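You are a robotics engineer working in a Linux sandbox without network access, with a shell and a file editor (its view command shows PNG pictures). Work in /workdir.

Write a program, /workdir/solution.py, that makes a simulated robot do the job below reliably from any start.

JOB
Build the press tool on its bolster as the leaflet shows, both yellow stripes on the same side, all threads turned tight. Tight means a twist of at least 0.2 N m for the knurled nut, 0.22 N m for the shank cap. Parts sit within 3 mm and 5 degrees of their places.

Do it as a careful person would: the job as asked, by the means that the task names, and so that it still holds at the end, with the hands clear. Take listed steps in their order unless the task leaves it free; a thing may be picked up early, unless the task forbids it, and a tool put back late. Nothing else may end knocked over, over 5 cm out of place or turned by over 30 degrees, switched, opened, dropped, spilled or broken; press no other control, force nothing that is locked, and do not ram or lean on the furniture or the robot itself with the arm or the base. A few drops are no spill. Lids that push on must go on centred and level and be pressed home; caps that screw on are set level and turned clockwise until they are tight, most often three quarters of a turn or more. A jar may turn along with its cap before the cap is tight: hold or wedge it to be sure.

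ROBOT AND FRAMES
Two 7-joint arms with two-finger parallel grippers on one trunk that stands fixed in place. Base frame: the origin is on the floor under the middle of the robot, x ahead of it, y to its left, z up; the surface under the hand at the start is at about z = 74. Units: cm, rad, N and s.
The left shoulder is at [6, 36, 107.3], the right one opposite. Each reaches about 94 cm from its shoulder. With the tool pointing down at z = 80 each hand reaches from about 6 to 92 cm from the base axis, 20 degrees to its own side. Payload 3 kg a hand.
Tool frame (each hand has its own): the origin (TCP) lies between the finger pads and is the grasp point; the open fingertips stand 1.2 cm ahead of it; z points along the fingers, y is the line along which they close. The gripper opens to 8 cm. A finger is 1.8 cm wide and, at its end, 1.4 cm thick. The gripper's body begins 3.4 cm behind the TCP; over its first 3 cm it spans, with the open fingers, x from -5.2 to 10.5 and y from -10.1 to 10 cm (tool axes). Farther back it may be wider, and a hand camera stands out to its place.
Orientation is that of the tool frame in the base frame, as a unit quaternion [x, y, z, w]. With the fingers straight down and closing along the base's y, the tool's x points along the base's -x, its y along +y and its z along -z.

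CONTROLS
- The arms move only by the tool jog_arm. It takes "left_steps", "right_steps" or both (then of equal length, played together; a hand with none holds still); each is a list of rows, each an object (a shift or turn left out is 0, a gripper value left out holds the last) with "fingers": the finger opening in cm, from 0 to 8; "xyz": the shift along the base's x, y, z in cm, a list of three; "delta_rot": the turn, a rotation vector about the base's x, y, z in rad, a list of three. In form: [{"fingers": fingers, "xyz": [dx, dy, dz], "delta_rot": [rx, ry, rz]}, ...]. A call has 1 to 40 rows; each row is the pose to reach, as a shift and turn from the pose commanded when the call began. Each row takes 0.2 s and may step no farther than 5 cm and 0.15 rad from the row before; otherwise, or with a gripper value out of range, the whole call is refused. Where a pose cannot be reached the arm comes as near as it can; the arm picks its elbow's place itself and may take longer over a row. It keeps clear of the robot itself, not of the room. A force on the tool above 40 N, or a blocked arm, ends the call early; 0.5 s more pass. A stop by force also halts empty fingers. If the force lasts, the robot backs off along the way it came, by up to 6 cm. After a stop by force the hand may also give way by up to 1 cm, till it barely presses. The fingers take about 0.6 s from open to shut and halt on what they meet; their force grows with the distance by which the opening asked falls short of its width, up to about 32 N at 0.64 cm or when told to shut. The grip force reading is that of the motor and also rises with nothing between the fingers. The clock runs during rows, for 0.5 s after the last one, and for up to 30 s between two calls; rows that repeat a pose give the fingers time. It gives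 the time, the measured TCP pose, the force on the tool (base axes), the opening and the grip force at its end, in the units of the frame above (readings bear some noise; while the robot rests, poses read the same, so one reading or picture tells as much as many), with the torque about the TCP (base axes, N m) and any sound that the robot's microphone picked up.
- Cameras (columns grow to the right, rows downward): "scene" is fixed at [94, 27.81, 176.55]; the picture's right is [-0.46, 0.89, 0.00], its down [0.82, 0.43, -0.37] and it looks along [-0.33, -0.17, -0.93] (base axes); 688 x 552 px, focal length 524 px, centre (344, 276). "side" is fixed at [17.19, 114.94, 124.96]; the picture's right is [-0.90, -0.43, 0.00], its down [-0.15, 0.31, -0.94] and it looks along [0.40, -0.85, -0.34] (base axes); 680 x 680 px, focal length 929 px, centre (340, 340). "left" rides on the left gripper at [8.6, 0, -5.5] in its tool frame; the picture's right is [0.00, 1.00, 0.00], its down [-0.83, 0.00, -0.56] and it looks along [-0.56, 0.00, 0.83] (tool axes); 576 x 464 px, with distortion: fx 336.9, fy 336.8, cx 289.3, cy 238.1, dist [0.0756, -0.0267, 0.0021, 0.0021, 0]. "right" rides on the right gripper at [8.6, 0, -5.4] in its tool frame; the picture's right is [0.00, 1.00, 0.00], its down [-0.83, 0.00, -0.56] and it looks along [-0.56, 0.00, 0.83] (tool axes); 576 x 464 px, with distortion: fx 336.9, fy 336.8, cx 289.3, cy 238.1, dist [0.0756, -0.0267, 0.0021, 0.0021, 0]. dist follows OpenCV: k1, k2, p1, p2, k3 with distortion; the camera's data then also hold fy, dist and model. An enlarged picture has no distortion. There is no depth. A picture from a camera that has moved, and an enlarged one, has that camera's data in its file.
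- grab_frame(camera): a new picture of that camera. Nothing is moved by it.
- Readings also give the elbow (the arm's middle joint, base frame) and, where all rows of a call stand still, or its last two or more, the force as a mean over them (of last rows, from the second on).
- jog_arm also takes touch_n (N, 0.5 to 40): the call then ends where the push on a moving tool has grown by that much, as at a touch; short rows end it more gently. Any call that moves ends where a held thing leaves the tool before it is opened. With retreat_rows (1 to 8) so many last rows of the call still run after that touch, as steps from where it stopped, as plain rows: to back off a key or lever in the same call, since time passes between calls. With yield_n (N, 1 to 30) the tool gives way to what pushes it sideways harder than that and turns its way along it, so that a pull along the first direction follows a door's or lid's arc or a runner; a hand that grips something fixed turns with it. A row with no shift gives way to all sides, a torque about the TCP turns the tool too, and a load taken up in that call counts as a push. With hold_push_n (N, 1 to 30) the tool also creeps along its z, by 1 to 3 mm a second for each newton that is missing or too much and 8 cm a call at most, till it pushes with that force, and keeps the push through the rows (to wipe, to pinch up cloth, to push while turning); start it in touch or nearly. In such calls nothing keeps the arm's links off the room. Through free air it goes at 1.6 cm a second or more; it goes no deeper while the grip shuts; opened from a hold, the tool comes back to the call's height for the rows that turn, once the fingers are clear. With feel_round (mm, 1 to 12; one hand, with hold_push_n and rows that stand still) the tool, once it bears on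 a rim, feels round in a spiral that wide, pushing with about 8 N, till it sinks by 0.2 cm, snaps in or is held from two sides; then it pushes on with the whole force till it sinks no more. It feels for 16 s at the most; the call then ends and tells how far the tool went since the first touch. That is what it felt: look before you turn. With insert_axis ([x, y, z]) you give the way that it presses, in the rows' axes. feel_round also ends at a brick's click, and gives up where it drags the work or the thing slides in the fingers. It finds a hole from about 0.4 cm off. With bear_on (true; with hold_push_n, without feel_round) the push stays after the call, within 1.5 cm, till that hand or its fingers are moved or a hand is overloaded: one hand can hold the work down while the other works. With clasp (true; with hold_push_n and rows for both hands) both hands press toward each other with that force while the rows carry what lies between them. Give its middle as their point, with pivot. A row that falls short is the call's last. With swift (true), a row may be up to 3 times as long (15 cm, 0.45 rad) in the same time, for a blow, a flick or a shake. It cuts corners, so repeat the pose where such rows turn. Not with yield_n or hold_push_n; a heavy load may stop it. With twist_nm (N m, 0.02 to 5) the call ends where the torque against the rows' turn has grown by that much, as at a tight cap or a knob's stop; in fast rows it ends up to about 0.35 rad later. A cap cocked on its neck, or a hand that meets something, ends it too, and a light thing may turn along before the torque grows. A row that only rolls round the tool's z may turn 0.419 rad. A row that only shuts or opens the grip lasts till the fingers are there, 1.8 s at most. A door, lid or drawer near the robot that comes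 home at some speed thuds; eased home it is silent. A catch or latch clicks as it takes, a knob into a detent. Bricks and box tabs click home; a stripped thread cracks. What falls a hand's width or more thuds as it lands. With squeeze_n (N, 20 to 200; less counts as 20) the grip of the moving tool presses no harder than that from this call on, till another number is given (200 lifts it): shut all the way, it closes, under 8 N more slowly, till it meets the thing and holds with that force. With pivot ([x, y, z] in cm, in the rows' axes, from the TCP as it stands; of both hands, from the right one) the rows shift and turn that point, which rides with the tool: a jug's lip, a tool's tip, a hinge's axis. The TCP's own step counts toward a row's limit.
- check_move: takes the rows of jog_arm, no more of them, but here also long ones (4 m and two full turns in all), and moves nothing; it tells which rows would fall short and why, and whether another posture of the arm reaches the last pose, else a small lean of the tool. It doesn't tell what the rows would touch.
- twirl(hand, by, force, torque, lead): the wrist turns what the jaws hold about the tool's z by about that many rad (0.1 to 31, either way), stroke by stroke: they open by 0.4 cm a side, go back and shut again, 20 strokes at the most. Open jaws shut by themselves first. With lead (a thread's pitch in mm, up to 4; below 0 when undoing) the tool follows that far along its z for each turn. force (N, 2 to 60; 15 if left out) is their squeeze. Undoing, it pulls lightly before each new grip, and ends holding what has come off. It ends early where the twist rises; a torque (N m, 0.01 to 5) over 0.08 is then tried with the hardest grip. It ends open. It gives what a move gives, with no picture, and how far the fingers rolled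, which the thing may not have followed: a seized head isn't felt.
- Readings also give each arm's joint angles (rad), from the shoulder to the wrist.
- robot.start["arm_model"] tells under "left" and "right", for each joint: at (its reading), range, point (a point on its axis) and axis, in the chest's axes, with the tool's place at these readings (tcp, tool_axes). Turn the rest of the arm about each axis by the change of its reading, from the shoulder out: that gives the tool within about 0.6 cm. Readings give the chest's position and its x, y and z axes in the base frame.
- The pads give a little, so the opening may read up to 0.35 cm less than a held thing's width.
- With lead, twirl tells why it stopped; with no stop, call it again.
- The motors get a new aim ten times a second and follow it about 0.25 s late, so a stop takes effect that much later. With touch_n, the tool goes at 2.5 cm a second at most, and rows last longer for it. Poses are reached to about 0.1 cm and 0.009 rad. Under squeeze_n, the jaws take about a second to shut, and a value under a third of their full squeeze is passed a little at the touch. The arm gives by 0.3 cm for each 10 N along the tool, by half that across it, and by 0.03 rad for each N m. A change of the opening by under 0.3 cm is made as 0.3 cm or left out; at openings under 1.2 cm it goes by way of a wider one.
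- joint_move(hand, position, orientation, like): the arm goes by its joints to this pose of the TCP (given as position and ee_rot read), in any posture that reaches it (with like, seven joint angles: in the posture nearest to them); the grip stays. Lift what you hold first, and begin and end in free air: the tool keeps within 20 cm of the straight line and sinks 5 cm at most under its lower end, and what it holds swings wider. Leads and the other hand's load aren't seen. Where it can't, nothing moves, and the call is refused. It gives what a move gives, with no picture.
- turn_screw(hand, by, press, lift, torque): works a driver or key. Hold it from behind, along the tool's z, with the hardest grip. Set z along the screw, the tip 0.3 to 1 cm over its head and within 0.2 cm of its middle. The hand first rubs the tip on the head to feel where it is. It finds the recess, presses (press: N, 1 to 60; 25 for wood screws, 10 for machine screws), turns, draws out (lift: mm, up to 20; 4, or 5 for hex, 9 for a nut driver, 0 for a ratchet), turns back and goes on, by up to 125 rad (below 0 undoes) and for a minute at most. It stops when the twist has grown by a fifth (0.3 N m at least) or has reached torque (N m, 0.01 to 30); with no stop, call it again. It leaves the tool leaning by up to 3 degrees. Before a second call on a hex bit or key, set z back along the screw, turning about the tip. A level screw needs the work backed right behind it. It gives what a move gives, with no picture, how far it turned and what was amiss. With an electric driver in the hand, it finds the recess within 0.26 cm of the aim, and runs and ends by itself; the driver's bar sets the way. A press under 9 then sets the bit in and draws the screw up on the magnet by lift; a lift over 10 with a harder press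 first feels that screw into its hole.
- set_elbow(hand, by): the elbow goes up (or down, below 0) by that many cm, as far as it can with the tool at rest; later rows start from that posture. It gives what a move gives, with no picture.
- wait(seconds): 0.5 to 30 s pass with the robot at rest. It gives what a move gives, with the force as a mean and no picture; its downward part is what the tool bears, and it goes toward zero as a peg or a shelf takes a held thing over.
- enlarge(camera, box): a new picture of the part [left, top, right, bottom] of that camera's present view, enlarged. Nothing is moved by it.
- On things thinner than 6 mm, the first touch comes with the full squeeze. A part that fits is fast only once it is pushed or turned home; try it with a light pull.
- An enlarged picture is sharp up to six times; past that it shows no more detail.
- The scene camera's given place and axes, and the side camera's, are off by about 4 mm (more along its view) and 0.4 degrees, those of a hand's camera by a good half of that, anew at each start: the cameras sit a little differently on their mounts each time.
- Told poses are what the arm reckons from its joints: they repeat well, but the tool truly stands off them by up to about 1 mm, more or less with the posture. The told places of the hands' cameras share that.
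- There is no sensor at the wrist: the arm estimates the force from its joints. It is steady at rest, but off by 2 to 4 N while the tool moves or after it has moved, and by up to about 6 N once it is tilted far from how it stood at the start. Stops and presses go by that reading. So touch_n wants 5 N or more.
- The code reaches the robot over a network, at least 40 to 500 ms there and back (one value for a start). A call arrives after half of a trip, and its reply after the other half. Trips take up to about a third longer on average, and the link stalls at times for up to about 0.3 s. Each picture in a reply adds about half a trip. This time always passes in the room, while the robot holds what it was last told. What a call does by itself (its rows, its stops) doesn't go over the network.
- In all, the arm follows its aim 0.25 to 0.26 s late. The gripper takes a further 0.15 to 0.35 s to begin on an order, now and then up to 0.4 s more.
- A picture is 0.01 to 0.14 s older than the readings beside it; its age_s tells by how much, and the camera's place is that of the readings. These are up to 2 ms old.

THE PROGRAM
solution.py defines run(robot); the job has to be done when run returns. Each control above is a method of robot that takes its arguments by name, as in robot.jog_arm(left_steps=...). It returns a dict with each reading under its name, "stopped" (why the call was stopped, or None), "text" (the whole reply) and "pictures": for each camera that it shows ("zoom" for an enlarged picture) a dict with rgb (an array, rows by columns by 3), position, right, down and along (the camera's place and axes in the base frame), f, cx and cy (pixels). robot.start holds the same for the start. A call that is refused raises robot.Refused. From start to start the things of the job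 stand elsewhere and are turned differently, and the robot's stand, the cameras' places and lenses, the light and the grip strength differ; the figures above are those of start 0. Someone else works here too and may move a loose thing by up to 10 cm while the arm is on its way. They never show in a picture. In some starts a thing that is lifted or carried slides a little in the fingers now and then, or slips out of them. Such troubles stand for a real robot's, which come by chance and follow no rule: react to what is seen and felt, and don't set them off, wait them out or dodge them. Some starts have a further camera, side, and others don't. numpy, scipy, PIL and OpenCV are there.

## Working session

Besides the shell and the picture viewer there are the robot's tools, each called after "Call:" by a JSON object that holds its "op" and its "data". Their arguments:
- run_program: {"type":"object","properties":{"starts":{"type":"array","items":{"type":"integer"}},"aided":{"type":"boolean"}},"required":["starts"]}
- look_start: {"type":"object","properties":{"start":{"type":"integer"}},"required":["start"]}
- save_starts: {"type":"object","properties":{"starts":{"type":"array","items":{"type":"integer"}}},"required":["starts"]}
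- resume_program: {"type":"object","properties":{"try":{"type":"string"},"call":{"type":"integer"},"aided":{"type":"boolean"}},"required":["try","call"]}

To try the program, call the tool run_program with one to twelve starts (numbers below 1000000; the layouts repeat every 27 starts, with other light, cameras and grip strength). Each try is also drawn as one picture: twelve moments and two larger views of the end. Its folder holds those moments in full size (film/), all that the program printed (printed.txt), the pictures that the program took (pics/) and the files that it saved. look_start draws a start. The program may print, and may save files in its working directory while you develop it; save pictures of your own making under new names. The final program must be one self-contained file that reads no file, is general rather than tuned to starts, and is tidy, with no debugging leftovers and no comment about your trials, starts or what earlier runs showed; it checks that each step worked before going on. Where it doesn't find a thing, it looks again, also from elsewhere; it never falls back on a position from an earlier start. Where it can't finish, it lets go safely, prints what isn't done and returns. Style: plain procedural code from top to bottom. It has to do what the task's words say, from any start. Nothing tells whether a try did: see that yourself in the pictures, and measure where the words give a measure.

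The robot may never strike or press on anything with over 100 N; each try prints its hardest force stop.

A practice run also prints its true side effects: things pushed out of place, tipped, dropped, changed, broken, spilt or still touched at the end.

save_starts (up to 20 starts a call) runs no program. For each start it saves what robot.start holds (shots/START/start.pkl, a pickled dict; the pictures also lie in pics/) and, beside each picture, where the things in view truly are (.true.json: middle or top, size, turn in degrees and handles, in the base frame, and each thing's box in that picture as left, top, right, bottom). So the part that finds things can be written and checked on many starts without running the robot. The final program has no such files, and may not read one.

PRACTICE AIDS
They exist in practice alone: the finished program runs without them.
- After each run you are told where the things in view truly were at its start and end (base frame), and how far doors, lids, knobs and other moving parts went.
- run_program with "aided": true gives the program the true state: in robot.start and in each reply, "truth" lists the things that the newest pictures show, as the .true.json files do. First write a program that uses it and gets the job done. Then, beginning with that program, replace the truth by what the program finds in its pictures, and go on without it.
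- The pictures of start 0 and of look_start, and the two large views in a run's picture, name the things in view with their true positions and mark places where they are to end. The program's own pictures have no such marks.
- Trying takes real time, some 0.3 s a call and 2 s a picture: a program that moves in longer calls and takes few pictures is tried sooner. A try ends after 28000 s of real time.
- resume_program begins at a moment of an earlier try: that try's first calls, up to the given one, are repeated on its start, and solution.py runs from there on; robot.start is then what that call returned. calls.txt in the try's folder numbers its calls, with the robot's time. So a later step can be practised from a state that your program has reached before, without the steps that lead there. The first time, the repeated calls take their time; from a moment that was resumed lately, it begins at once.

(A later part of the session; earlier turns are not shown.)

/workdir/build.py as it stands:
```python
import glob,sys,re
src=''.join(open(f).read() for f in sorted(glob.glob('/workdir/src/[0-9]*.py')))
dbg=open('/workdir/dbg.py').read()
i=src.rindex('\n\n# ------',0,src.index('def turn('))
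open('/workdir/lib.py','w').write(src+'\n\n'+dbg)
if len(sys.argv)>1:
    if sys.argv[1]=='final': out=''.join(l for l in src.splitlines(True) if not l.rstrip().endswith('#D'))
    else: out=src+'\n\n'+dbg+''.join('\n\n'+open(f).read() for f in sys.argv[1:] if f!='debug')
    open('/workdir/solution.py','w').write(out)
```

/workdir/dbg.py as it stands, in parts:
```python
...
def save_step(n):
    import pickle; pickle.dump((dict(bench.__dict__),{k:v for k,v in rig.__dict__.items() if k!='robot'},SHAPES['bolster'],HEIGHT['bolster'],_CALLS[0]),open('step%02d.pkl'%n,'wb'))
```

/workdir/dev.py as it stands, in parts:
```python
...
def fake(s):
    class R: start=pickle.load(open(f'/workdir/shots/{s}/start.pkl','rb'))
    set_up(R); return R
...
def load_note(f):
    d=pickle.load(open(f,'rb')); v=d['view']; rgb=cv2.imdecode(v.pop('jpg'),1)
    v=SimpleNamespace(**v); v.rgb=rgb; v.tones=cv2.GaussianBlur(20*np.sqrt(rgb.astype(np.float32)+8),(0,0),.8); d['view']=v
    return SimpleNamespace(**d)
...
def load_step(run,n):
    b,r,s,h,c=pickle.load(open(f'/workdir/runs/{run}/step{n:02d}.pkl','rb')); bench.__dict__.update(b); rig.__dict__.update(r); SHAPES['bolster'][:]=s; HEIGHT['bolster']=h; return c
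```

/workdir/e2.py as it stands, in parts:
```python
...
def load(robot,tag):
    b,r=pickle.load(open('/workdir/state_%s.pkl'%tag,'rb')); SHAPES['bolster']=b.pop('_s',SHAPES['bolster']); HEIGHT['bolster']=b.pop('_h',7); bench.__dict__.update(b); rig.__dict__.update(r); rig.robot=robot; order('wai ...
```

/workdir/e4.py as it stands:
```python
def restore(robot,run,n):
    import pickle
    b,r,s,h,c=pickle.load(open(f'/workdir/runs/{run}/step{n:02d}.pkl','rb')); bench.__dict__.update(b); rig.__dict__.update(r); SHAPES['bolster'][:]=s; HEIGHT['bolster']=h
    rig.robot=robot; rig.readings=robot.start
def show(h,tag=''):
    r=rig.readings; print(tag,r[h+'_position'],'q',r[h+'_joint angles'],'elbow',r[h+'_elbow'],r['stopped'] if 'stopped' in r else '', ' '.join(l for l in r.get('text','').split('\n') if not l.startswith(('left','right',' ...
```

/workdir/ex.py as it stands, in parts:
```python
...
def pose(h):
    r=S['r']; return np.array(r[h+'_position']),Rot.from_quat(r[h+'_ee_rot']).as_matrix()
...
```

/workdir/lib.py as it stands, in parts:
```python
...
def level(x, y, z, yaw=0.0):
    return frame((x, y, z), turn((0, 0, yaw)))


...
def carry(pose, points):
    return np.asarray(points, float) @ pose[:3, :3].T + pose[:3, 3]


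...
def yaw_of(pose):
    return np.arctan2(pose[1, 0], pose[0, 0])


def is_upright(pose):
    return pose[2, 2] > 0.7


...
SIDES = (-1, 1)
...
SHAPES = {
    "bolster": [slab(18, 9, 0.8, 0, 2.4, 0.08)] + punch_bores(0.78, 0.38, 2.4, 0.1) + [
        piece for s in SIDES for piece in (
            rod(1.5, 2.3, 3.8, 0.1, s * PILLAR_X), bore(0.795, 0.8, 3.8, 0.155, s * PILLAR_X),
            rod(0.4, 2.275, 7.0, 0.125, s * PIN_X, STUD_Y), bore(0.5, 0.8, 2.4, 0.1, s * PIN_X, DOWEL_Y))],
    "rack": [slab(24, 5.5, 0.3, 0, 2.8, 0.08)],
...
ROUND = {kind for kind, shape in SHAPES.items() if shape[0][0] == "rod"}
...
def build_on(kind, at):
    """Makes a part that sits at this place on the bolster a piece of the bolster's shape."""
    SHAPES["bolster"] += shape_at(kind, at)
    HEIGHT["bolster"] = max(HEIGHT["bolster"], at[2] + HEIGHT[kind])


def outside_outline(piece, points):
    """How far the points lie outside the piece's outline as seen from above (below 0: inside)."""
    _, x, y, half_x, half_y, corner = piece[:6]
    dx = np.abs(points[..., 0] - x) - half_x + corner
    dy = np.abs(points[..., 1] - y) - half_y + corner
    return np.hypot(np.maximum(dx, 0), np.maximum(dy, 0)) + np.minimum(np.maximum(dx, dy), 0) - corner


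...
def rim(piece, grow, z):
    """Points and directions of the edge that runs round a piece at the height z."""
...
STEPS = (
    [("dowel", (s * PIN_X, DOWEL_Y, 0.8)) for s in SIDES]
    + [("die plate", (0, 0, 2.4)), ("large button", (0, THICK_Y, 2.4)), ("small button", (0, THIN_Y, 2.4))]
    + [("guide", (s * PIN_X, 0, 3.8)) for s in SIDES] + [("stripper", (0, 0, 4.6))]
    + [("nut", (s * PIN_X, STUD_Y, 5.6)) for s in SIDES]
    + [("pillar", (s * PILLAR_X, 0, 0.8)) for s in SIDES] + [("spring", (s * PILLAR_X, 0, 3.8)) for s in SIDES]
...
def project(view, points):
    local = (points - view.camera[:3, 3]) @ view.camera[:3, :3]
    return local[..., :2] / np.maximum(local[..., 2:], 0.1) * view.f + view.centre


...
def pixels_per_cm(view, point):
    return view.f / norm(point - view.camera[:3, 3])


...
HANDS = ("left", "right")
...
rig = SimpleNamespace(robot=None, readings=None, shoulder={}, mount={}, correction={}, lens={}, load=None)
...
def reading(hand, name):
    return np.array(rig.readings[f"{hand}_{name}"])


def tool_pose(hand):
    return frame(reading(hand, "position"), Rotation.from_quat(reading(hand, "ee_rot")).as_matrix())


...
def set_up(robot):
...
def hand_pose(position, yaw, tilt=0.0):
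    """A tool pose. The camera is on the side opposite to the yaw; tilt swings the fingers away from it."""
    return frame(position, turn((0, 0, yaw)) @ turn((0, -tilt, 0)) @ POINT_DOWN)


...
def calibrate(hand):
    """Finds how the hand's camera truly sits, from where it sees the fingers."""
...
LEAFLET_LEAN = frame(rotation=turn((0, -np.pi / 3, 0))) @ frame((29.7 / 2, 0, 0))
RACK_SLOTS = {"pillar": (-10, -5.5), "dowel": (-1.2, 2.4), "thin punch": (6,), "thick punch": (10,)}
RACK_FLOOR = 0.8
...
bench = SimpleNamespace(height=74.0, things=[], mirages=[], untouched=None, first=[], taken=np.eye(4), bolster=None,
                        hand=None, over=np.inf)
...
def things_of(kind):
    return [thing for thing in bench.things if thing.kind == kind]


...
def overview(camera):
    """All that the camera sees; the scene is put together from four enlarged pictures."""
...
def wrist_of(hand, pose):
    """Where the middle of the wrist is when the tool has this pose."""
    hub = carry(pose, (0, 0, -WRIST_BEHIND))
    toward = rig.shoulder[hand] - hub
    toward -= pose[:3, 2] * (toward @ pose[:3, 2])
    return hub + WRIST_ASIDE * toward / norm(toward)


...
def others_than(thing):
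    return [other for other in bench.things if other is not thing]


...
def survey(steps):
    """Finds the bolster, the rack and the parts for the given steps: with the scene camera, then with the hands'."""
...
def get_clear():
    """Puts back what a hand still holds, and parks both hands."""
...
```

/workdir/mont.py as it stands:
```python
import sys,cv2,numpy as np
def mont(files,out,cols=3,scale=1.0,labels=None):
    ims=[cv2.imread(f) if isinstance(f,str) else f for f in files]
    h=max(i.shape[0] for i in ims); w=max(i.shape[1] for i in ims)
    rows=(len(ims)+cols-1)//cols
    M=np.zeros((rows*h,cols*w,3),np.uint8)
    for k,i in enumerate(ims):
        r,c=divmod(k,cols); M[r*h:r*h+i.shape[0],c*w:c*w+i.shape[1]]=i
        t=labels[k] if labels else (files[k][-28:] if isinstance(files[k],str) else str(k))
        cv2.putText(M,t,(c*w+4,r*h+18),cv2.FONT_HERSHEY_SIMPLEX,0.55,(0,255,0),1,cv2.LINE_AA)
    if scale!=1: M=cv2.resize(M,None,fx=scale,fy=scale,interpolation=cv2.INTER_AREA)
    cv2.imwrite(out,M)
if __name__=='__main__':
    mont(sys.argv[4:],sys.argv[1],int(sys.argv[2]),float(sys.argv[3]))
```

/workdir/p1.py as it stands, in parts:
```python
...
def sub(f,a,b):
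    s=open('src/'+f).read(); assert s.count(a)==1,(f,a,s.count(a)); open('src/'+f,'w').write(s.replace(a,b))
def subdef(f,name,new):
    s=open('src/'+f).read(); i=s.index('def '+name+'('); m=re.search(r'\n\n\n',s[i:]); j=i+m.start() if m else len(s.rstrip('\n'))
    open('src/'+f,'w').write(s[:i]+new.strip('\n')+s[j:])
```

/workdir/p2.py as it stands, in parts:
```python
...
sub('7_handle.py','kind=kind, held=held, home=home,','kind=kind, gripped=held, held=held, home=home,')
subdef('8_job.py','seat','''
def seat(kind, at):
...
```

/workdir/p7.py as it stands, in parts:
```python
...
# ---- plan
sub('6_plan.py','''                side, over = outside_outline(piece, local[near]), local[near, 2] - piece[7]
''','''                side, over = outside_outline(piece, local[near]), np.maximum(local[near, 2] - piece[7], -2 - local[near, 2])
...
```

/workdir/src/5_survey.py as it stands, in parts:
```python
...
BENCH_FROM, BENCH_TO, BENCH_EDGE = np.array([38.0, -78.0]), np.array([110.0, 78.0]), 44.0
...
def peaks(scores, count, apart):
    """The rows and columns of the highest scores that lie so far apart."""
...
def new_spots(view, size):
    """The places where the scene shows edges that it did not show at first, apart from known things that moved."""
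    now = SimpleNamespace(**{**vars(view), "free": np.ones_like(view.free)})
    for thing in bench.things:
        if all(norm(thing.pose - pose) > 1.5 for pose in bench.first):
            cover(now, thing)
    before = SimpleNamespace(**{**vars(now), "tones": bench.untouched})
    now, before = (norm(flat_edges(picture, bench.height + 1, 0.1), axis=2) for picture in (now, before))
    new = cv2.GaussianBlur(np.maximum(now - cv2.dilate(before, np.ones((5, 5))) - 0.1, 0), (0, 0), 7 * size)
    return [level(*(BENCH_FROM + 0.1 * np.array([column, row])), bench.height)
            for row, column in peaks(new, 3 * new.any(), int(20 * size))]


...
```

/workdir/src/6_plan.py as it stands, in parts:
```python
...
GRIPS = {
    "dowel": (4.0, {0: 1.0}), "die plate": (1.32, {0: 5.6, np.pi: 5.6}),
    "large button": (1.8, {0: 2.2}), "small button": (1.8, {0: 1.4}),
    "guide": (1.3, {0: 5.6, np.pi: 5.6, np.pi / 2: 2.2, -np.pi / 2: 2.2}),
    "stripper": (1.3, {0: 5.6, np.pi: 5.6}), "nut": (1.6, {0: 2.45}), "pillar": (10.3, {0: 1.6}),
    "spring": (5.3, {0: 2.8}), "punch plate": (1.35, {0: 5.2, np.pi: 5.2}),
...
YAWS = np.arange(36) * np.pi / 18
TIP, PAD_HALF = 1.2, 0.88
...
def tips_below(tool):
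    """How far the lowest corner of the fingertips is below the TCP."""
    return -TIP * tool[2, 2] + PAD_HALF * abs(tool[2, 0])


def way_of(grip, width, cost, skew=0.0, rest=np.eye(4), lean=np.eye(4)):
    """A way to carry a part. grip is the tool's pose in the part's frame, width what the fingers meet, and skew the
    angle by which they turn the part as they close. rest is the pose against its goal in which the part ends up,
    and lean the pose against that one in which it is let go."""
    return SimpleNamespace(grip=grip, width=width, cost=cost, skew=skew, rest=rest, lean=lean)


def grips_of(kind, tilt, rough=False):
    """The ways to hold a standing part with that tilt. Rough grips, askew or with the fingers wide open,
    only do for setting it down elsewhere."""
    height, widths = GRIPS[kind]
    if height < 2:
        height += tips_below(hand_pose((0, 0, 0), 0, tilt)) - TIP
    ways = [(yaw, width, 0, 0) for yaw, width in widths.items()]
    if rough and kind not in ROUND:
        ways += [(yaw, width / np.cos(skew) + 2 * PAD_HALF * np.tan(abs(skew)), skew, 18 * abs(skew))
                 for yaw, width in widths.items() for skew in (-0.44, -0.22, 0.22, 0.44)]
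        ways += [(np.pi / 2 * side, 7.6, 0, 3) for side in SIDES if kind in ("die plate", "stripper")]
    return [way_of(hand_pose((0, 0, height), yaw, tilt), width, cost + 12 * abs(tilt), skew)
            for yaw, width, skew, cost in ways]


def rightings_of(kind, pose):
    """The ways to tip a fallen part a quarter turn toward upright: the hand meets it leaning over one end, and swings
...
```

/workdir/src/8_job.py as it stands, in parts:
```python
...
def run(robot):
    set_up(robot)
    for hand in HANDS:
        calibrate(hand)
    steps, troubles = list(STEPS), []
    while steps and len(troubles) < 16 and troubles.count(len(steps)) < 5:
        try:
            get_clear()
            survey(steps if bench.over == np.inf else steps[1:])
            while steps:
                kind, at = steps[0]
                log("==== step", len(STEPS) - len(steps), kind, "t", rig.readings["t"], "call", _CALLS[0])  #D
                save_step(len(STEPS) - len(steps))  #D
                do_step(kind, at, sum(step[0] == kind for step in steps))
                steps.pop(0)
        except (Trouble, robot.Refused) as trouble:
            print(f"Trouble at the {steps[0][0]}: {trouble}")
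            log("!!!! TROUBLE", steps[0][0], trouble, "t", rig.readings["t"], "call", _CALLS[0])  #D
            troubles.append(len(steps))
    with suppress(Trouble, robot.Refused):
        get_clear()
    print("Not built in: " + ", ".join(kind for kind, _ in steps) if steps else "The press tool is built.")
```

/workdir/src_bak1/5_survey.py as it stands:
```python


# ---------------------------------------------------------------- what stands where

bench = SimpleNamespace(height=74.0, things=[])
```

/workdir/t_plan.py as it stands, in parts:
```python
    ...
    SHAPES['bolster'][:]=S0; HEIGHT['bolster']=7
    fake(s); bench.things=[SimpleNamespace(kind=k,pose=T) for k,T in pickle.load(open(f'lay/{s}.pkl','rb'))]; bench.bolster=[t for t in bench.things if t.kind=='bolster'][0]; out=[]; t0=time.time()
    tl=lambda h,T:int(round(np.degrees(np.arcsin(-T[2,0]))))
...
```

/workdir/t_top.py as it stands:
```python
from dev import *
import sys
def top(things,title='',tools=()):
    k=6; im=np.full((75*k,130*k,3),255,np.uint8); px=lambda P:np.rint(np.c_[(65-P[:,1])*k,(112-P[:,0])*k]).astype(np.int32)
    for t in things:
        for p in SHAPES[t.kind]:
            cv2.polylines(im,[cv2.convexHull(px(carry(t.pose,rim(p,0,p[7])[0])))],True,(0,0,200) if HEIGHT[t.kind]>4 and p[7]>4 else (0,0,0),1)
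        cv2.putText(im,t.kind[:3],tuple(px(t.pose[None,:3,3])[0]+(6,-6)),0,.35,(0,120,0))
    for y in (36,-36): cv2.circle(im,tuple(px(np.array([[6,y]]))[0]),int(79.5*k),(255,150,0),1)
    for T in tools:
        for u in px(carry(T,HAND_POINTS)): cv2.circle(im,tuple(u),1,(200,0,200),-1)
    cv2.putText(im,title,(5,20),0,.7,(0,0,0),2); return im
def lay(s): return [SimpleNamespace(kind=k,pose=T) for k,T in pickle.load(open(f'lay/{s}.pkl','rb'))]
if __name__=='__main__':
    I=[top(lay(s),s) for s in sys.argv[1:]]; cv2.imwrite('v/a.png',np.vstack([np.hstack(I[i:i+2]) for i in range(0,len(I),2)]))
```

View /workdir/v/a.png

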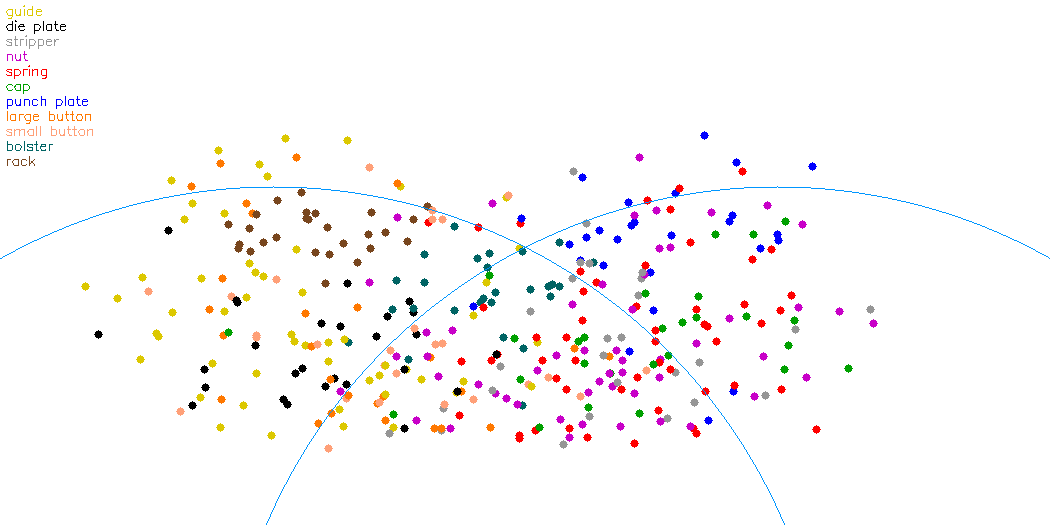

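```bash
cd /workdir && cat p1.py | head -20 && cat > p13.py <<'E'
exec(open('p1.py').read().split('#---')[0]) if '#---' in open('p1.py').read() else None
E
head -5 p12.py
```

```text
import re
def sub(f,a,b):
    s=open('src/'+f).read(); assert s.count(a)==1,(f,a,s.count(a)); open('src/'+f,'w').write(s.replace(a,b))
def subdef(f,name,new):
    s=open('src/'+f).read(); i=s.index('def '+name+'('); m=re.search(r'\n\n\n',s[i:]); j=i+m.start() if m else len(s.rstrip('\n'))
    open('src/'+f,'w').write(s[:i]+new.strip('\n')+s[j:])
from p1 import sub
sub('1_shapes.py','''    spins = [0] if kind in ROUND else [0, np.pi / 2, -np.pi / 2]
    rotations = [turn((0, np.pi / 2, 0)) @ turn((0, 0, spin)) for spin in spins]''','''    yaws = [0] if kind in ROUND else [0, np.pi / 2, -np.pi / 2]
    rotations = [turn((0, np.pi / 2, 0)) @ turn((0, 0, yaw)) for yaw in yaws]''')
sub('5_survey.py','def borne(view','def on_its_floor(view'); sub('5_survey.py','pose = borne(view','pose = on_its_floor(view')
```

```bash
cd /workdir && cat > p13.py <<'E'
from p1 import sub,subdef
subdef('6_plan.py','grips_of','''
def grips_of(kind, tilt, rough=False):
    """The ways to hold a standing part with that tilt. Rough grips (askew, with the fingers wide open, or round
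    the punch plate's boss) only do for setting it down elsewhere."""
    height, widths = GRIPS[kind]
    if height < 2:
        height += tips_below(hand_pose((0, 0, 0), 0, tilt)) - TIP
    ways = [(height, yaw, width, 0, 0) for yaw, width in widths.items()]
    if rough and kind not in ROUND:
        ways += [(height, yaw, width / np.cos(skew) + 2 * PAD_HALF * np.tan(abs(skew)), skew, 18 * abs(skew))
                 for yaw, width in widths.items() for skew in (-0.44, -0.22, 0.22, 0.44)]
        ways += [(height, np.pi / 2 * side, 7.6, 0, 3) for side in SIDES if kind in ("die plate", "stripper")]
        ways += [(height + 1.56, yaw, 4.4, 0, 5) for yaw in YAWS[::3] if kind == "punch plate"]
    return [way_of(hand_pose((0, 0, z), yaw, tilt), width, cost + 12 * abs(tilt), skew)
            for z, yaw, width, skew, cost in ways]
''')
E
python3 p13.py && python3 build.py && cat > t_syn.py <<'E'
"""makes lay/1000.. = synthetic layouts"""
from t_top import *
fake(0); rng=np.random.default_rng(1); REAL=[lay(s) for s in range(27)]
def gap(a,b): return min(min(outside_outline(SHAPES[p.kind][0] if p.kind!='nut' else SHAPES['nut'][1],carry(inv(p.pose)@q.pose,np.vstack([rim(SHAPES[q.kind][q.kind=='nut'],0,0)[0],[[0,0,0]]])))) for p,q in ((a,b),(b,a)))
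for n in range(1000,1300):
    base=REAL[rng.integers(27)]; g=lambda L,k:[t for t in L if t.kind==k]
    lf=g(base,'leaflet')[0].pose@inv(LEAFLET_LEAN); lf=level(lf[0,3]+rng.normal(0,1),lf[1,3]+rng.normal(0,4),74,rng.uniform(-.28,.28))
    out=[]
    for kind in ['rack','bolster','punch plate','stripper','die plate','cap','spring','spring','guide','guide','nut','nut','large button','small button']:
        for tr in range(10000):
            src=base if kind in('rack','bolster') and tr<50 else REAL[rng.integers(27)]
            c=g(src,kind); T=c[rng.integers(len(c))].pose
            p=T[:2,3]+rng.normal(0,2 if kind in('rack','bolster') else 3.5,2)
            t=SimpleNamespace(kind=kind,pose=level(*p,74,yaw_of(T)+rng.normal(0,.1) if kind=='rack' else rng.uniform(-np.pi,np.pi)))
            P=carry(t.pose,rim(SHAPES[kind][0],0,0)[0]); l=carry(inv(lf),P)
            if min(norm(p-rig.shoulder[h][:2]) for h in HANDS)>(80 if kind in('bolster','rack') else 87.7) or P[:,0].min()<46.5 or ((l[:,0]>-2)&(abs(l[:,1])<23)).any(): continue
            if all(gap(t,o)>2 for o in out): break
        out.append(t)
    out+=[SimpleNamespace(kind=k,pose=out[0].pose@level(x,0,RACK_FLOOR)) for k in RACK_SLOTS for x in RACK_SLOTS[k]]
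    pickle.dump([(t.kind,t.pose) for t in out]+[('leaflet',lf@LEAFLET_LEAN)],open(f'lay/{n}.pkl','wb'))
E
python3 t_syn.py; sed -i 's/fake(s);/fake(s%27);/' t_plan.py; python3 t_plan.py 24 26; export OMP_NUM_THREADS=1 OPENBLAS_NUM_THREADS=1; (timeout 500 python3 t_plan.py $(seq 1000 1039) > syn_a.txt &  timeout 500 python3 t_plan.py $(seq 1040 1079) > syn_b.txt; wait); cat syn_a.txt syn_b.txt | wc -l; grep -h FAIL syn_a.txt syn_b.txt | cut -c1-260
```

```text
24 27s DETOUR punch plate r18(9)
26 27s DETOUR punch plate r23(11)
74
1005 27s DETOUR die plate l0(0), FAIL no hand can get at the guide
1008 14s FAIL no hand can get at the guide
```

```bash
cd /workdir && mkdir -p syn && cp lib.py dev.py t_plan.py syn/ && ln -sfn ../lay syn/lay && cd syn && export OMP_NUM_THREADS=1 OPENBLAS_NUM_THREADS=1 && (nohup python3 t_plan.py $(seq 1080 1189) > ../syn_c.txt 2>&1 &) ; cd /workdir/syn; (OMP_NUM_THREADS=1 nohup python3 t_plan.py $(seq 1190 1299) > ../syn_d.txt 2>&1 &); cd /workdir; python3 t_top.py 1005 1008
```

```text
(no output)
```

View /workdir/v/a.png

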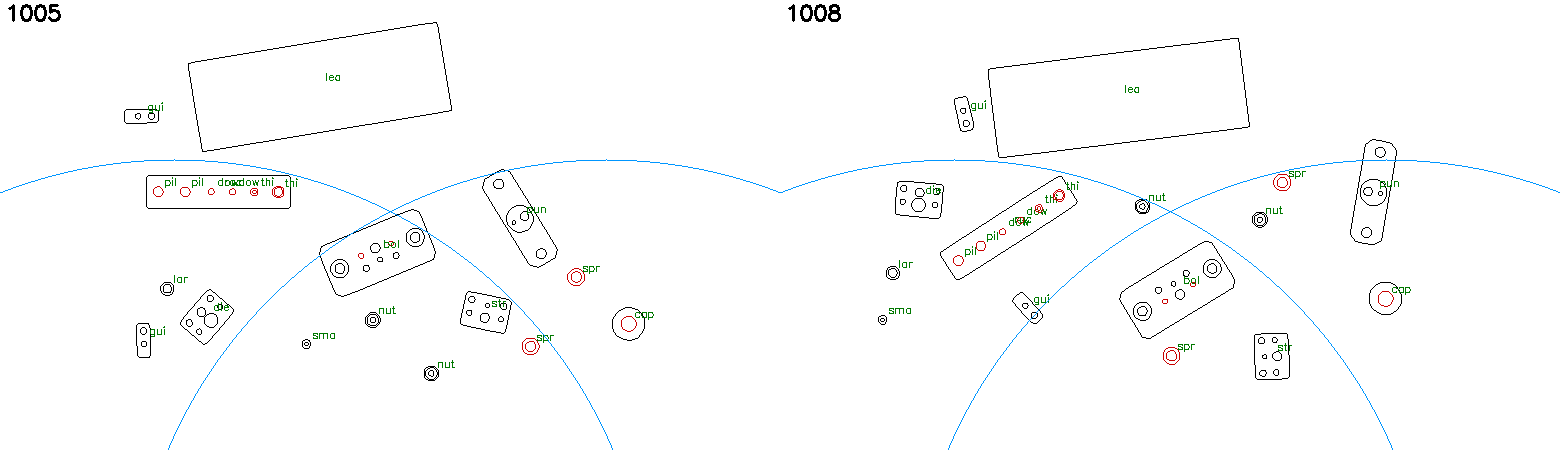

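```bash
cd /workdir && cat runs/050_start21/printed.txt; head -3 runs/050_start21/calls.txt | cut -c1-200; grep -n -i "left the tool\|wait" runs/050_start21/calls.txt | cut -c1-200 | head -20; for r in 20 22 23 25 163 168 169 171 176; do echo "-- $r"; cat runs/050_start$r/printed.txt; done; cat e4.py e9.py; cat build.py
```

```text
Trouble at the nut: stopped in row 4 (left hand): the held thing left the tool; the commanded pose is now the measured one
Trouble at the nut: no nut is to be seen
Trouble at the nut: no nut is to be seen
Trouble at the nut: no nut is to be seen
Trouble at the nut: the nut is not where it was
Trouble at the spring: stopped in row 4 (left hand): the held thing left the tool; the commanded pose is now the measured one
The press tool is built.
1 1.5 s jog_arm
2 2.6 s wait
3 2.7 s enlarge
2:2 2.6 s wait
6:6 5.6 s wait
10:10 9.2 s wait
14:14 12.3 s wait
17:17 14.9 s wait
378:378 509.3 s wait
514:514 745.0 s wait
563:563 794.8 s wait
611:611 843.6 s wait
639:639 872.5 s wait
872:872 1272.6 s wait
1068:1068 1598.7 s wait
-- 20
The press tool is built.
-- 22
Trouble at the spring: stopped in row 3 (left hand): the held thing left the tool; the commanded pose is now the measured one
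The press tool is built.
-- 23
Trouble at the spring: the spring is not where it was
The press tool is built.
-- 25
The press tool is built.
-- 163
Trouble at the pillar: stopped in row 6 (left hand): the held thing left the tool; the commanded pose is now the measured one
The press tool is built.
-- 168
Trouble at the thick punch: stopped in row 6 (left hand): the held thing left the tool; the commanded pose is now the measured one
The press tool is built.
-- 169
The press tool is built.
-- 171
Trouble at the punch plate: the punch plate is not where it was
The press tool is built.
-- 176
The press tool is built.
def restore(robot,run,n):
    import pickle
    b,r,s,h,c=pickle.load(open(f'/workdir/runs/{run}/step{n:02d}.pkl','rb')); bench.__dict__.update(b); rig.__dict__.update(r); SHAPES['bolster'][:]=s; HEIGHT['bolster']=h
    rig.robot=robot; rig.readings=robot.start
def show(h,tag=''):
    r=rig.readings; print(tag,r[h+'_position'],'q',r[h+'_joint angles'],'elbow',r[h+'_elbow'],r['stopped'] if 'stopped' in r else '', ' '.join(l for l in r.get('text','').split('\n') if not l.startswith(('left','right','chest','t:')))[:400])
def run(robot):
    restore(robot,'046_start137',0); bench.bolster=things_of('bolster')[0]
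    bench.first=[t.pose for t in others_than(bench.bolster)]
    bench.things=[t for t in bench.things if t.kind!='dowel']; build_on(*STEPS[0]); bench.hand='left'
    for i in range(3):
        try:
            get_clear(); survey(STEPS[1:])
            do_step(*STEPS[1],1); print('done'); break
        except Trouble as t:
            print('trouble',t); log('!!!! TROUBLE',t)
    get_clear()
import glob,sys,re
src=''.join(open(f).read() for f in sorted(glob.glob('/workdir/src/[0-9]*.py')))
dbg=open('/workdir/dbg.py').read()
i=src.rindex('\n\n# ------',0,src.index('def turn('))
open('/workdir/lib.py','w').write(src+'\n\n'+dbg)
if len(sys.argv)>1:
    if sys.argv[1]=='final': out=''.join(l for l in src.splitlines(True) if not l.rstrip().endswith('#D'))
    else: out=src+'\n\n'+dbg+''.join('\n\n'+open(f).read() for f in sys.argv[1:] if f!='debug')
    open('/workdir/solution.py','w').write(out)
```

```bash
cd /workdir && cat dbg.py && cat > e10.py <<'E'
def run(robot):
    set_up(robot)
    for hand in HANDS: calibrate(hand)
    get_clear(); survey(STEPS); save_step(0)
E
python3 build.py e4.py e10.py; sed -n 365,400p runs/050_start21/calls.txt | tr '\n' ';'
```

```text
# ---- dev hooks
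import time as _time
np.set_printoptions(precision=3,suppress=True,linewidth=200)
_N=[0]; _CALLS=[0]; _T0=_time.time()
_LOG=[]
def log(*a):
    if not _LOG: _LOG.append(open('log.txt','w'))
    print(*a,file=_LOG[0],flush=True)
def rep(h,tag=''):
    r=rig.readings; log(tag,h[0],'t',r['t'],'p',r[h+'_position'],'F',r[h+'_contact_force'],'Tz',r[h+'_ft_torque'][2],'w',r[h+'_gripper_width'],r[h+'_grasp_force'],'|',' '.join(l for l in r['text'].split('\n') if not l.startswith(('left','right','chest','t:')))[:260].replace('; the commanded pose now lies on the row\'s line, as far along as the tool got','').replace('the force on the tool changed by as much as was asked','TOUCH'))
def p6(T): return np.r_[T[:3,3],np.degrees(Rotation.from_matrix(T[:3,:3]).as_rotvec())].round(2)
def note(what,kind,pose,before,support,view,edges=None):
    _N[0]+=1; log('[%d] %s %s'%(_N[0],what,kind),np.r_[pose[:3,3],np.degrees(yaw_of(pose))].round(2),'d',np.r_[pose[:3,3]-before[:3,3],np.degrees(turn_between(before,pose))].round(2),'q %.2f'%support,'rt %.0f'%(_time.time()-_T0))
    im=view.rgb[:,:,::-1].copy()
    if edges is None: edges=visible_edges(SHAPES[kind],pose,view)
    if len(edges[0]):
        for u in project(view,carry(pose,edges[0])):
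            if np.abs(u).max()<3000: cv2.circle(im,tuple(int(v) for v in u*16),16,(0,0,255),-1,cv2.LINE_AA,4)
    cv2.imwrite('n%03d.jpg'%_N[0],im)
    import pickle; d={k:v for k,v in view.__dict__.items() if k not in ('rgb','tones')}; d['jpg']=cv2.imencode('.jpg',view.rgb,[1,97,cv2.IMWRITE_JPEG_SAMPLING_FACTOR,cv2.IMWRITE_JPEG_SAMPLING_FACTOR_444])[1]
    pickle.dump(dict(what=what,kind=kind,pose=pose,before=before,q=support,view=d,things=[(t.kind,t.pose) for t in bench.things],shape=list(SHAPES['bolster']),load=rig.load,readings={k:v for k,v in rig.readings.items() if k not in('pictures','truth')}),open('n%03d.pkl'%_N[0],'wb'))
def save_step(n):
    import pickle; pickle.dump((dict(bench.__dict__),{k:v for k,v in rig.__dict__.items() if k!='robot'},SHAPES['bolster'],HEIGHT['bolster'],_CALLS[0]),open('step%02d.pkl'%n,'wb'))
365 488.7 s jog_arm;366 488.9 s enlarge;367 489.4 s enlarge;368 491.2 s jog_arm;369 493.4 s jog_arm;370 493.6 s enlarge;371 495.3 s jog_arm;372 500.7 s jog_arm;373 500.9 s enlarge;374 503.0 s jog_arm;375 504.3 s jog_arm;376 506.1 s jog_arm;377 507.6 s jog_arm;378 509.3 s wait;379 510.3 s jog_arm;380 511.4 s jog_arm;381 517.0 s jog_arm;382 517.1 s enlarge;383 517.4 s enlarge;384 517.6 s enlarge;385 517.8 s enlarge;386 520.1 s enlarge;387 520.7 s enlarge;388 521.4 s enlarge;389 521.8 s enlarge;390 522.1 s enlarge;391 522.4 s enlarge;392 522.7 s enlarge;393 523.0 s enlarge;394 523.3 s enlarge;395 523.6 s enlarge;396 523.9 s enlarge;397 524.3 s enlarge;398 524.6 s enlarge;399 525.1 s enlarge;400 525.7 s enlarge;
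```

Call:
{"op": "run_program", "data": {"starts": [21], "aided": true}}

```text
start 21: the program ran to its end; ended at 85 s after 58 calls; force stops 0; side effects: none; picture: runs/052_start21/film.png
truly, at the start (base frame, cm): die set bolster middle [75.7, 14.5, 77.5], turned -76.0 degrees; guide pillar middle [74.5, 49.2, 80.5], turned -79.0 degrees; dowel pin middle [76.1, 40.5, 77.1], turned -79.0 degrees; strip guide middle [60.2, 44.7, 74.4], turned -145.0 degrees; urethane spring middle [63.9, -1.5, 76.5], turned -176.0 degrees; guide pillar middle [75.3, 44.8, 80.5], turned -79.0 degrees; dowel pin middle [76.7, 37.0, 77.1], turned -79.0 degrees; strip guide middle [88.5, 38.0, 74.4], turned 49.0 degrees; urethane spring middle [53.4, -19.0, 76.5], turned 61.0 degrees; die plate middle [57.2, 25.6, 74.7], turned -97.0 degrees; stripper plate middle [53.7, 11.7, 74.5], turned 8.0 degrees; punch plate middle [74.1, -11.2, 75.4], turned -70.0 degrees; small die button middle [62.8, 12.9, 74.7], turned -139.0 degrees; thin punch middle [77.4, 33.5, 78.7], turned -79.0 degrees; large die button middle [85.5, 47.7, 74.7], turned 3.0 degrees; thick punch middle [78.1, 29.5, 78.7], turned -79.0 degrees
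truly, at the end (base frame, cm): die set bolster middle [75.7, 14.5, 77.5], turned -76.0 degrees; guide pillar middle [74.5, 49.2, 80.5], turned -79.0 degrees; dowel pin middle [76.1, 40.5, 77.1], turned -79.0 degrees; strip guide middle [60.2, 44.7, 74.4], turned -145.0 degrees; urethane spring middle [63.9, -1.5, 76.5], turned -176.0 degrees; guide pillar middle [75.3, 44.8, 80.5], turned -79.0 degrees; dowel pin middle [76.7, 37.0, 77.1], turned -79.0 degrees; strip guide middle [88.5, 38.0, 74.4], turned 49.0 degrees; urethane spring middle [53.4, -19.0, 76.5], turned 61.0 degrees; die plate middle [57.2, 25.6, 74.7], turned -97.0 degrees; stripper plate middle [53.7, 11.7, 74.5], turned 8.0 degrees; punch plate middle [74.1, -11.2, 75.4], turned -70.0 degrees; small die button middle [62.8, 12.9, 74.7], turned -139.0 degrees; thin punch middle [77.4, 33.5, 78.7], turned -79.0 degrees; large die button middle [85.5, 47.7, 74.7], turned 3.0 degrees; thick punch middle [78.1, 29.5, 78.7], turned -79.0 degrees
```

```bash
cd /workdir && grep -i "nut" runs/052_start21/log.txt; cat > e11.py <<'E'
def run(robot):
    import pickle
    restore(robot,'052_start21',0); bench.bolster=things_of('bolster')[0]
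    for kind,at in STEPS[:8]:
        bench.things=others_than(things_of(kind)[0]); build_on(kind,at)
    bench.things=others_than(min(things_of('nut'),key=lambda t:t.pose[0,3])); bench.hand='left'
    show('left')
    get_clear()
    v=overview('scene'); pickle.dump(v,open('ov.pkl','wb'))
    survey(STEPS[8:]); save_step(8)
    print([(t.kind,t.pose[:3,3].round(1)) for t in bench.things])
E
python3 build.py e4.py e11.py
```

```text
   confirm nut [ 60.5 -13.9]  ['0.81']
   confirm nut [ 89.5 -16.2]  ['0.83']
   confirm nut [83.9 46.9]  ['0.44']
```

Call:
{"op": "resume_program", "data": {"try": "050_start21", "call": 377, "aided": true}}

```text
start 21: the program ran to its end; ended at 534 s after 32 calls; force stops 0; side effects: none; picture: runs/053_start21/film.png
truly, at the start (base frame, cm): die set bolster middle [75.7, 14.5, 77.5], turned -76.0 degrees; guide pillar middle [74.5, 49.2, 80.5], turned -79.0 degrees; dowel pin middle [76.1, 40.5, 77.1], turned -79.0 degrees; strip guide middle [60.2, 44.7, 74.4], turned -145.0 degrees; urethane spring middle [63.9, -1.5, 76.5], turned -176.0 degrees; guide pillar middle [75.3, 44.8, 80.5], turned -79.0 degrees; dowel pin middle [76.7, 37.0, 77.1], turned -79.0 degrees; strip guide middle [88.5, 38.0, 74.4], turned 49.0 degrees; urethane spring middle [53.4, -19.0, 76.5], turned 61.0 degrees; die plate middle [57.2, 25.6, 74.7], turned -97.0 degrees; stripper plate middle [53.7, 11.7, 74.5], turned 8.0 degrees; punch plate middle [74.1, -11.2, 75.4], turned -70.0 degrees; small die button middle [62.8, 12.9, 74.7], turned -139.0 degrees; thin punch middle [77.4, 33.5, 78.7], turned -79.0 degrees; large die button middle [85.5, 47.7, 74.7], turned 3.0 degrees; thick punch middle [78.1, 29.5,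 78.7], turned -79.0 degrees
truly, at the end (base frame, cm): die set bolster middle [75.7, 14.5, 77.5], turned -76.0 degrees; guide pillar middle [74.5, 49.2, 80.5], turned -79.0 degrees; dowel pin middle [73.5, 16.7, 77.1], turned 60.0 degrees; strip guide middle [75.1, 17.1, 78.2], turned -76.0 degrees; urethane spring middle [63.9, -1.5, 76.5], turned -176.0 degrees; guide pillar middle [75.3, 44.8, 80.5], turned -79.0 degrees; dowel pin middle [74.8, 11.5, 77.1], turned -26.0 degrees; strip guide middle [76.4, 11.9, 78.2], turned -76.0 degrees; urethane spring middle [53.4, -19.0, 76.5], turned 61.0 degrees; die plate middle [75.7, 14.4, 77.1], turned -76.0 degrees; stripper plate middle [75.7, 14.4, 79.1], turned -76.0 degrees; punch plate middle [74.1, -11.2, 75.4], turned -70.0 degrees; small die button middle [74.5, 14.1, 77.1], turned -165.0 degrees; thin punch middle [77.4, 33.5, 78.7], turned -79.0 degrees; large die button middle [76.6, 14.6, 77.1], turned 77.0 degrees; thick punch middle [78.1, 29.5, 78.7], turned -79.0 degrees
 [61.69, -13.05, 86.74] q [0.503, 0.869, 0.305, 1.319, -0.276, 0.998, -0.543] elbow [30.38, 19.69, 121.7] stopped in row 4 (left hand): the held thing left the tool; the commanded pose is now the measured one stopped in row 4 (left hand): the held thing left the tool; the commanded pose is now the measured one
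[('leaflet', array([94.6, 12.4, 87.2])), ('bolster', array([75.7, 14.5, 74.1])), ('punch plate', array([ 74.1, -11.2,  74.1])), ('rack', array([76.2, 39.3, 74.1])), ('cap', array([52.1, -1.3, 74.1])), ('spring', array([63.8, -1.5, 74.1])), ('spring', array([ 53.3, -19.1,  74.1])), ('pillar', array([75.4, 45. , 74.9])), ('pillar', array([74.5, 49.4, 74.9])), ('thick punch', array([78.2, 29.7, 74.9])), ('nut', array([ 90.7, -15.5,  74.1])), ('thin punch', array([77.5, 33.6, 74.9])), ('nut', array([ 61.7, -12.1,  75.3]))]
```

```bash
cd /workdir && grep -i "nut" runs/053_start21/log.txt; ls runs/053_start21; python3 mont.py v/a.jpg 3 0.7 runs/053_start21/n00[1-3].jpg; sed -n 400,640p runs/050_start21/calls.txt | awk '{print $4}' | uniq -c | awk '{printf "%s%s ",$1,substr($2,1,1)}'
```

```text
   confirm nut [ 90.7 -15.5]  ['0.83']
   confirm nut [ 61.8 -11.1]  ['0.49']
   confirm nut [50.4 63.4]  ['0.29']
[1] fallen nut [ 37.91  54.11  75.33 -81.99] d [ -0.09   1.51   1.23  63.35  72.88 -63.35] q 0.31 rt 524
[2] fallen nut [ 43.18  55.14  75.33 -62.15] d [  0.98   2.04   1.23  48.36  80.26 -48.36] q 0.29 rt 525
[3] fallen nut [ 61.74 -12.07  75.33  85.98] d [ -0.36  -1.57   1.24 -66.31  71.13  66.31] q 0.84 rt 527
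   confirm nut [43.2 55.1] fallen ['0.36']
   confirm nut [ 61.7 -12.1] fallen ['0.82']
calls.txt
film
film.png
log.txt
n001.jpg
n001.pkl
n002.jpg
n002.pkl
n003.jpg
n003.pkl
n004.jpg
n004.pkl
ov.pkl
pics
printed.txt
solution.py
step08.pkl
4e 1j 1e 1j 4e 1j 3e 2j 4e 1j 4e 3j 2e 3j 1e 2j 1e 6j 2e 16j 1e 44j 2e 3j 2e 1w 2j 22e 1j 1e 1j 3e 1j 3e 2j 3e 1j 3e 3j 2e 1w 1j 22e 1j 1e 1j 3e 1j 3e 2j 3e 1j 3e 3j 2e 1w 1j 22e 1j 1e 1j 1e 1w 1j 
```

View /workdir/v/a.jpg

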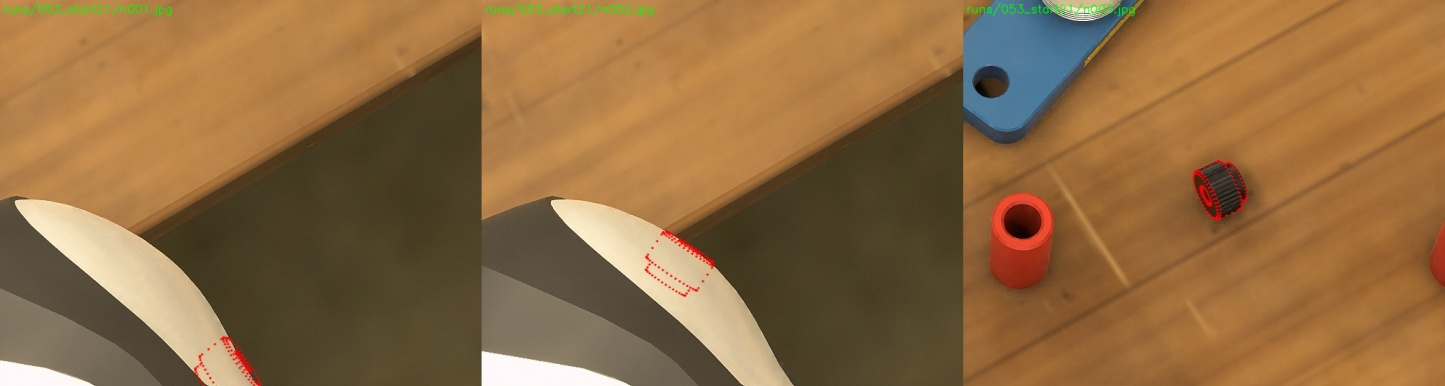

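```bash
cd /workdir && cat > p14.py <<'E'
from p1 import sub,subdef
sub('5_survey.py','''    return [level(*(BENCH_FROM + 0.1 * np.array([column, row])), bench.height)
            for row, column in peaks(new, 3 * new.any(), int(20 * size))]''','''    new[:, :int((BENCH_EDGE - BENCH_FROM[0]) / 0.1)] = 0
    return [level(*(BENCH_FROM + 0.1 * np.array([column, row])), bench.height)
            for row, column in peaks(new, 6 * new.any(), int(20 * size))]''')
sub('8_job.py','len(troubles) < 16 and troubles.count(len(steps)) < 5','len(troubles) < 18 and troubles.count(len(steps)) < 6')
E
python3 p14.py; python3 build.py
python3 - <<'E'
from dev import *
load_step('053_start21',8); v=pickle.load(open('runs/053_start21/ov.pkl','rb'))
bench.things=[t for t in bench.things if is_upright(t.pose) or t.kind=='leaflet']
print([p[:2,3] for p in new_spots(v,1.235)])
cv2.imwrite('v/a.jpg',cv2.resize(v.rgb[:,:,::-1],None,fx=.5,fy=.5))
E
cat syn_?.txt | wc -l; grep -h FAIL syn_c.txt syn_d.txt | cut -c1-200
```

```text
[array([47.6, 57. ]), array([ 62.2, -10.5]), array([44. , 53.5]), array([46.1, 55.1]), array([45. , 63.2]), array([52.4, 10.9])]
156
1082 267s DETOUR dowel l0(1), press dowel 6, FAIL no hand can get at the die plate, large button:l18(5), press large button 12, DETOUR pillar l0(0), DETOUR guide l-27(15), turn nut r12 1.7, pillar:l-3
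1099 193s dowel:l-27(10), FAIL no hand can get at the die plate, DETOUR guide l12(3), pillar:l23(7)
1102 203s FAIL no hand can get at the die plate, spring:r6(5), spring:r12(6), DETOUR punch plate r0(0)
1196 290s FAIL no hand can get at the die plate, guide:l-23(9), DETOUR punch plate r6(3)
1227 11s FAIL no hand can get at the guide
1230 15s FAIL no hand can get at the guide, spring:l18(6), DETOUR punch plate r18(9)
1237 226s DETOUR dowel l0(1), press dowel 12, dowel:l12(5), FAIL no hand can get at the die plate, large button:l18(5), small button:r12(5), press small button 12, guide:l23(9), guide:l-12(6), DETOUR 
```

View /workdir/v/a.jpg

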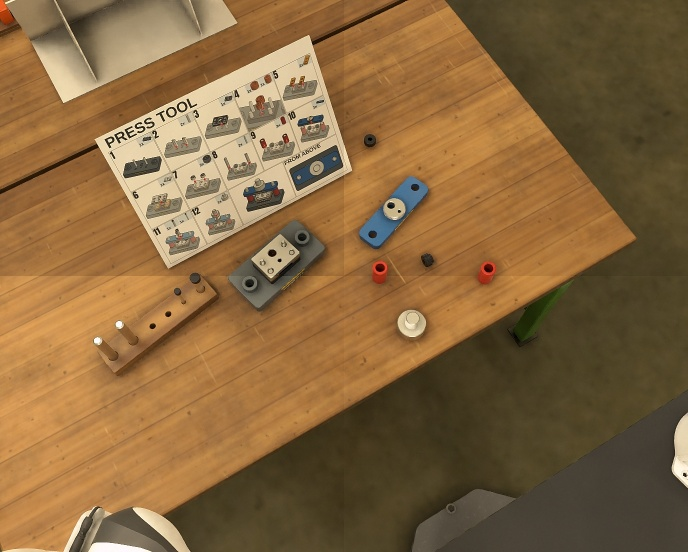

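```bash
cd /workdir && cat > p15.py <<'E'
from p1 import sub,subdef
sub('5_survey.py','''    """The places where the scene shows edges that it did not show at first, apart from known things that moved."""
    now = SimpleNamespace(**{**vars(view), "free": np.ones_like(view.free)})
''','''    """The places where the scene shows edges that it did not show at first, apart from the arms and known things."""
    now = SimpleNamespace(**{**vars(view), "free": np.ones_like(view.free)})
    for hand in HANDS:
        joints = np.array([rig.shoulder[hand], reading(hand, "elbow"), wrist_of(hand, tool_pose(hand))])
        thickness = int(20 * pixels_per_cm(now, joints[1]))
        cv2.polylines(now.free, [project(now, joints).astype(np.int32)], False, 0, thickness)
''')
E
python3 p15.py; python3 build.py
python3 - <<'E'
from dev import *
load_step('053_start21',8); v=pickle.load(open('runs/053_start21/ov.pkl','rb'))
rig.readings=load_note('runs/053_start21/n001.pkl').readings
bench.things=[t for t in bench.things if is_upright(t.pose) or t.kind=='leaflet']
print([p[:2,3] for p in new_spots(v,1.235)])
im=v.rgb[:,:,::-1].copy(); m=im.copy()
for hand in HANDS:
    joints = np.array([rig.shoulder[hand], reading(hand, "elbow"), wrist_of(hand, tool_pose(hand))]); print(joints, project(v,joints))
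    cv2.polylines(m, [project(v, joints).astype(np.int32)], False, (0,0,255), int(20 * pixels_per_cm(v, joints[1])))
cv2.imwrite('v/a.jpg',cv2.resize(im//2+m//2,None,fx=.4,fy=.4))
E
python3 t_top.py 1082 1099 1102 1196 1227 1230
```

```text
[array([47.6, 57. ]), array([ 62.2, -10.5]), array([44. , 53.5]), array([46.1, 55.1]), array([52.4, 10.9]), array([59.4, 27.6])]
[[  5.99   36.    107.29 ]
 [  0.19   35.8   139.4  ]
 [ 29.379  56.054 122.684]] [[ 751.854 1410.965]
 [ 864.706 1677.813]
 [ 213.965 1241.608]]
[[  5.99  -36.    107.29 ]
 [  2.21  -33.38  139.58 ]
 [ 29.299 -56.269 122.7  ]] [[1640.092  811.151]
 [2044.417  762.933]
 [1752.506  314.562]]
```

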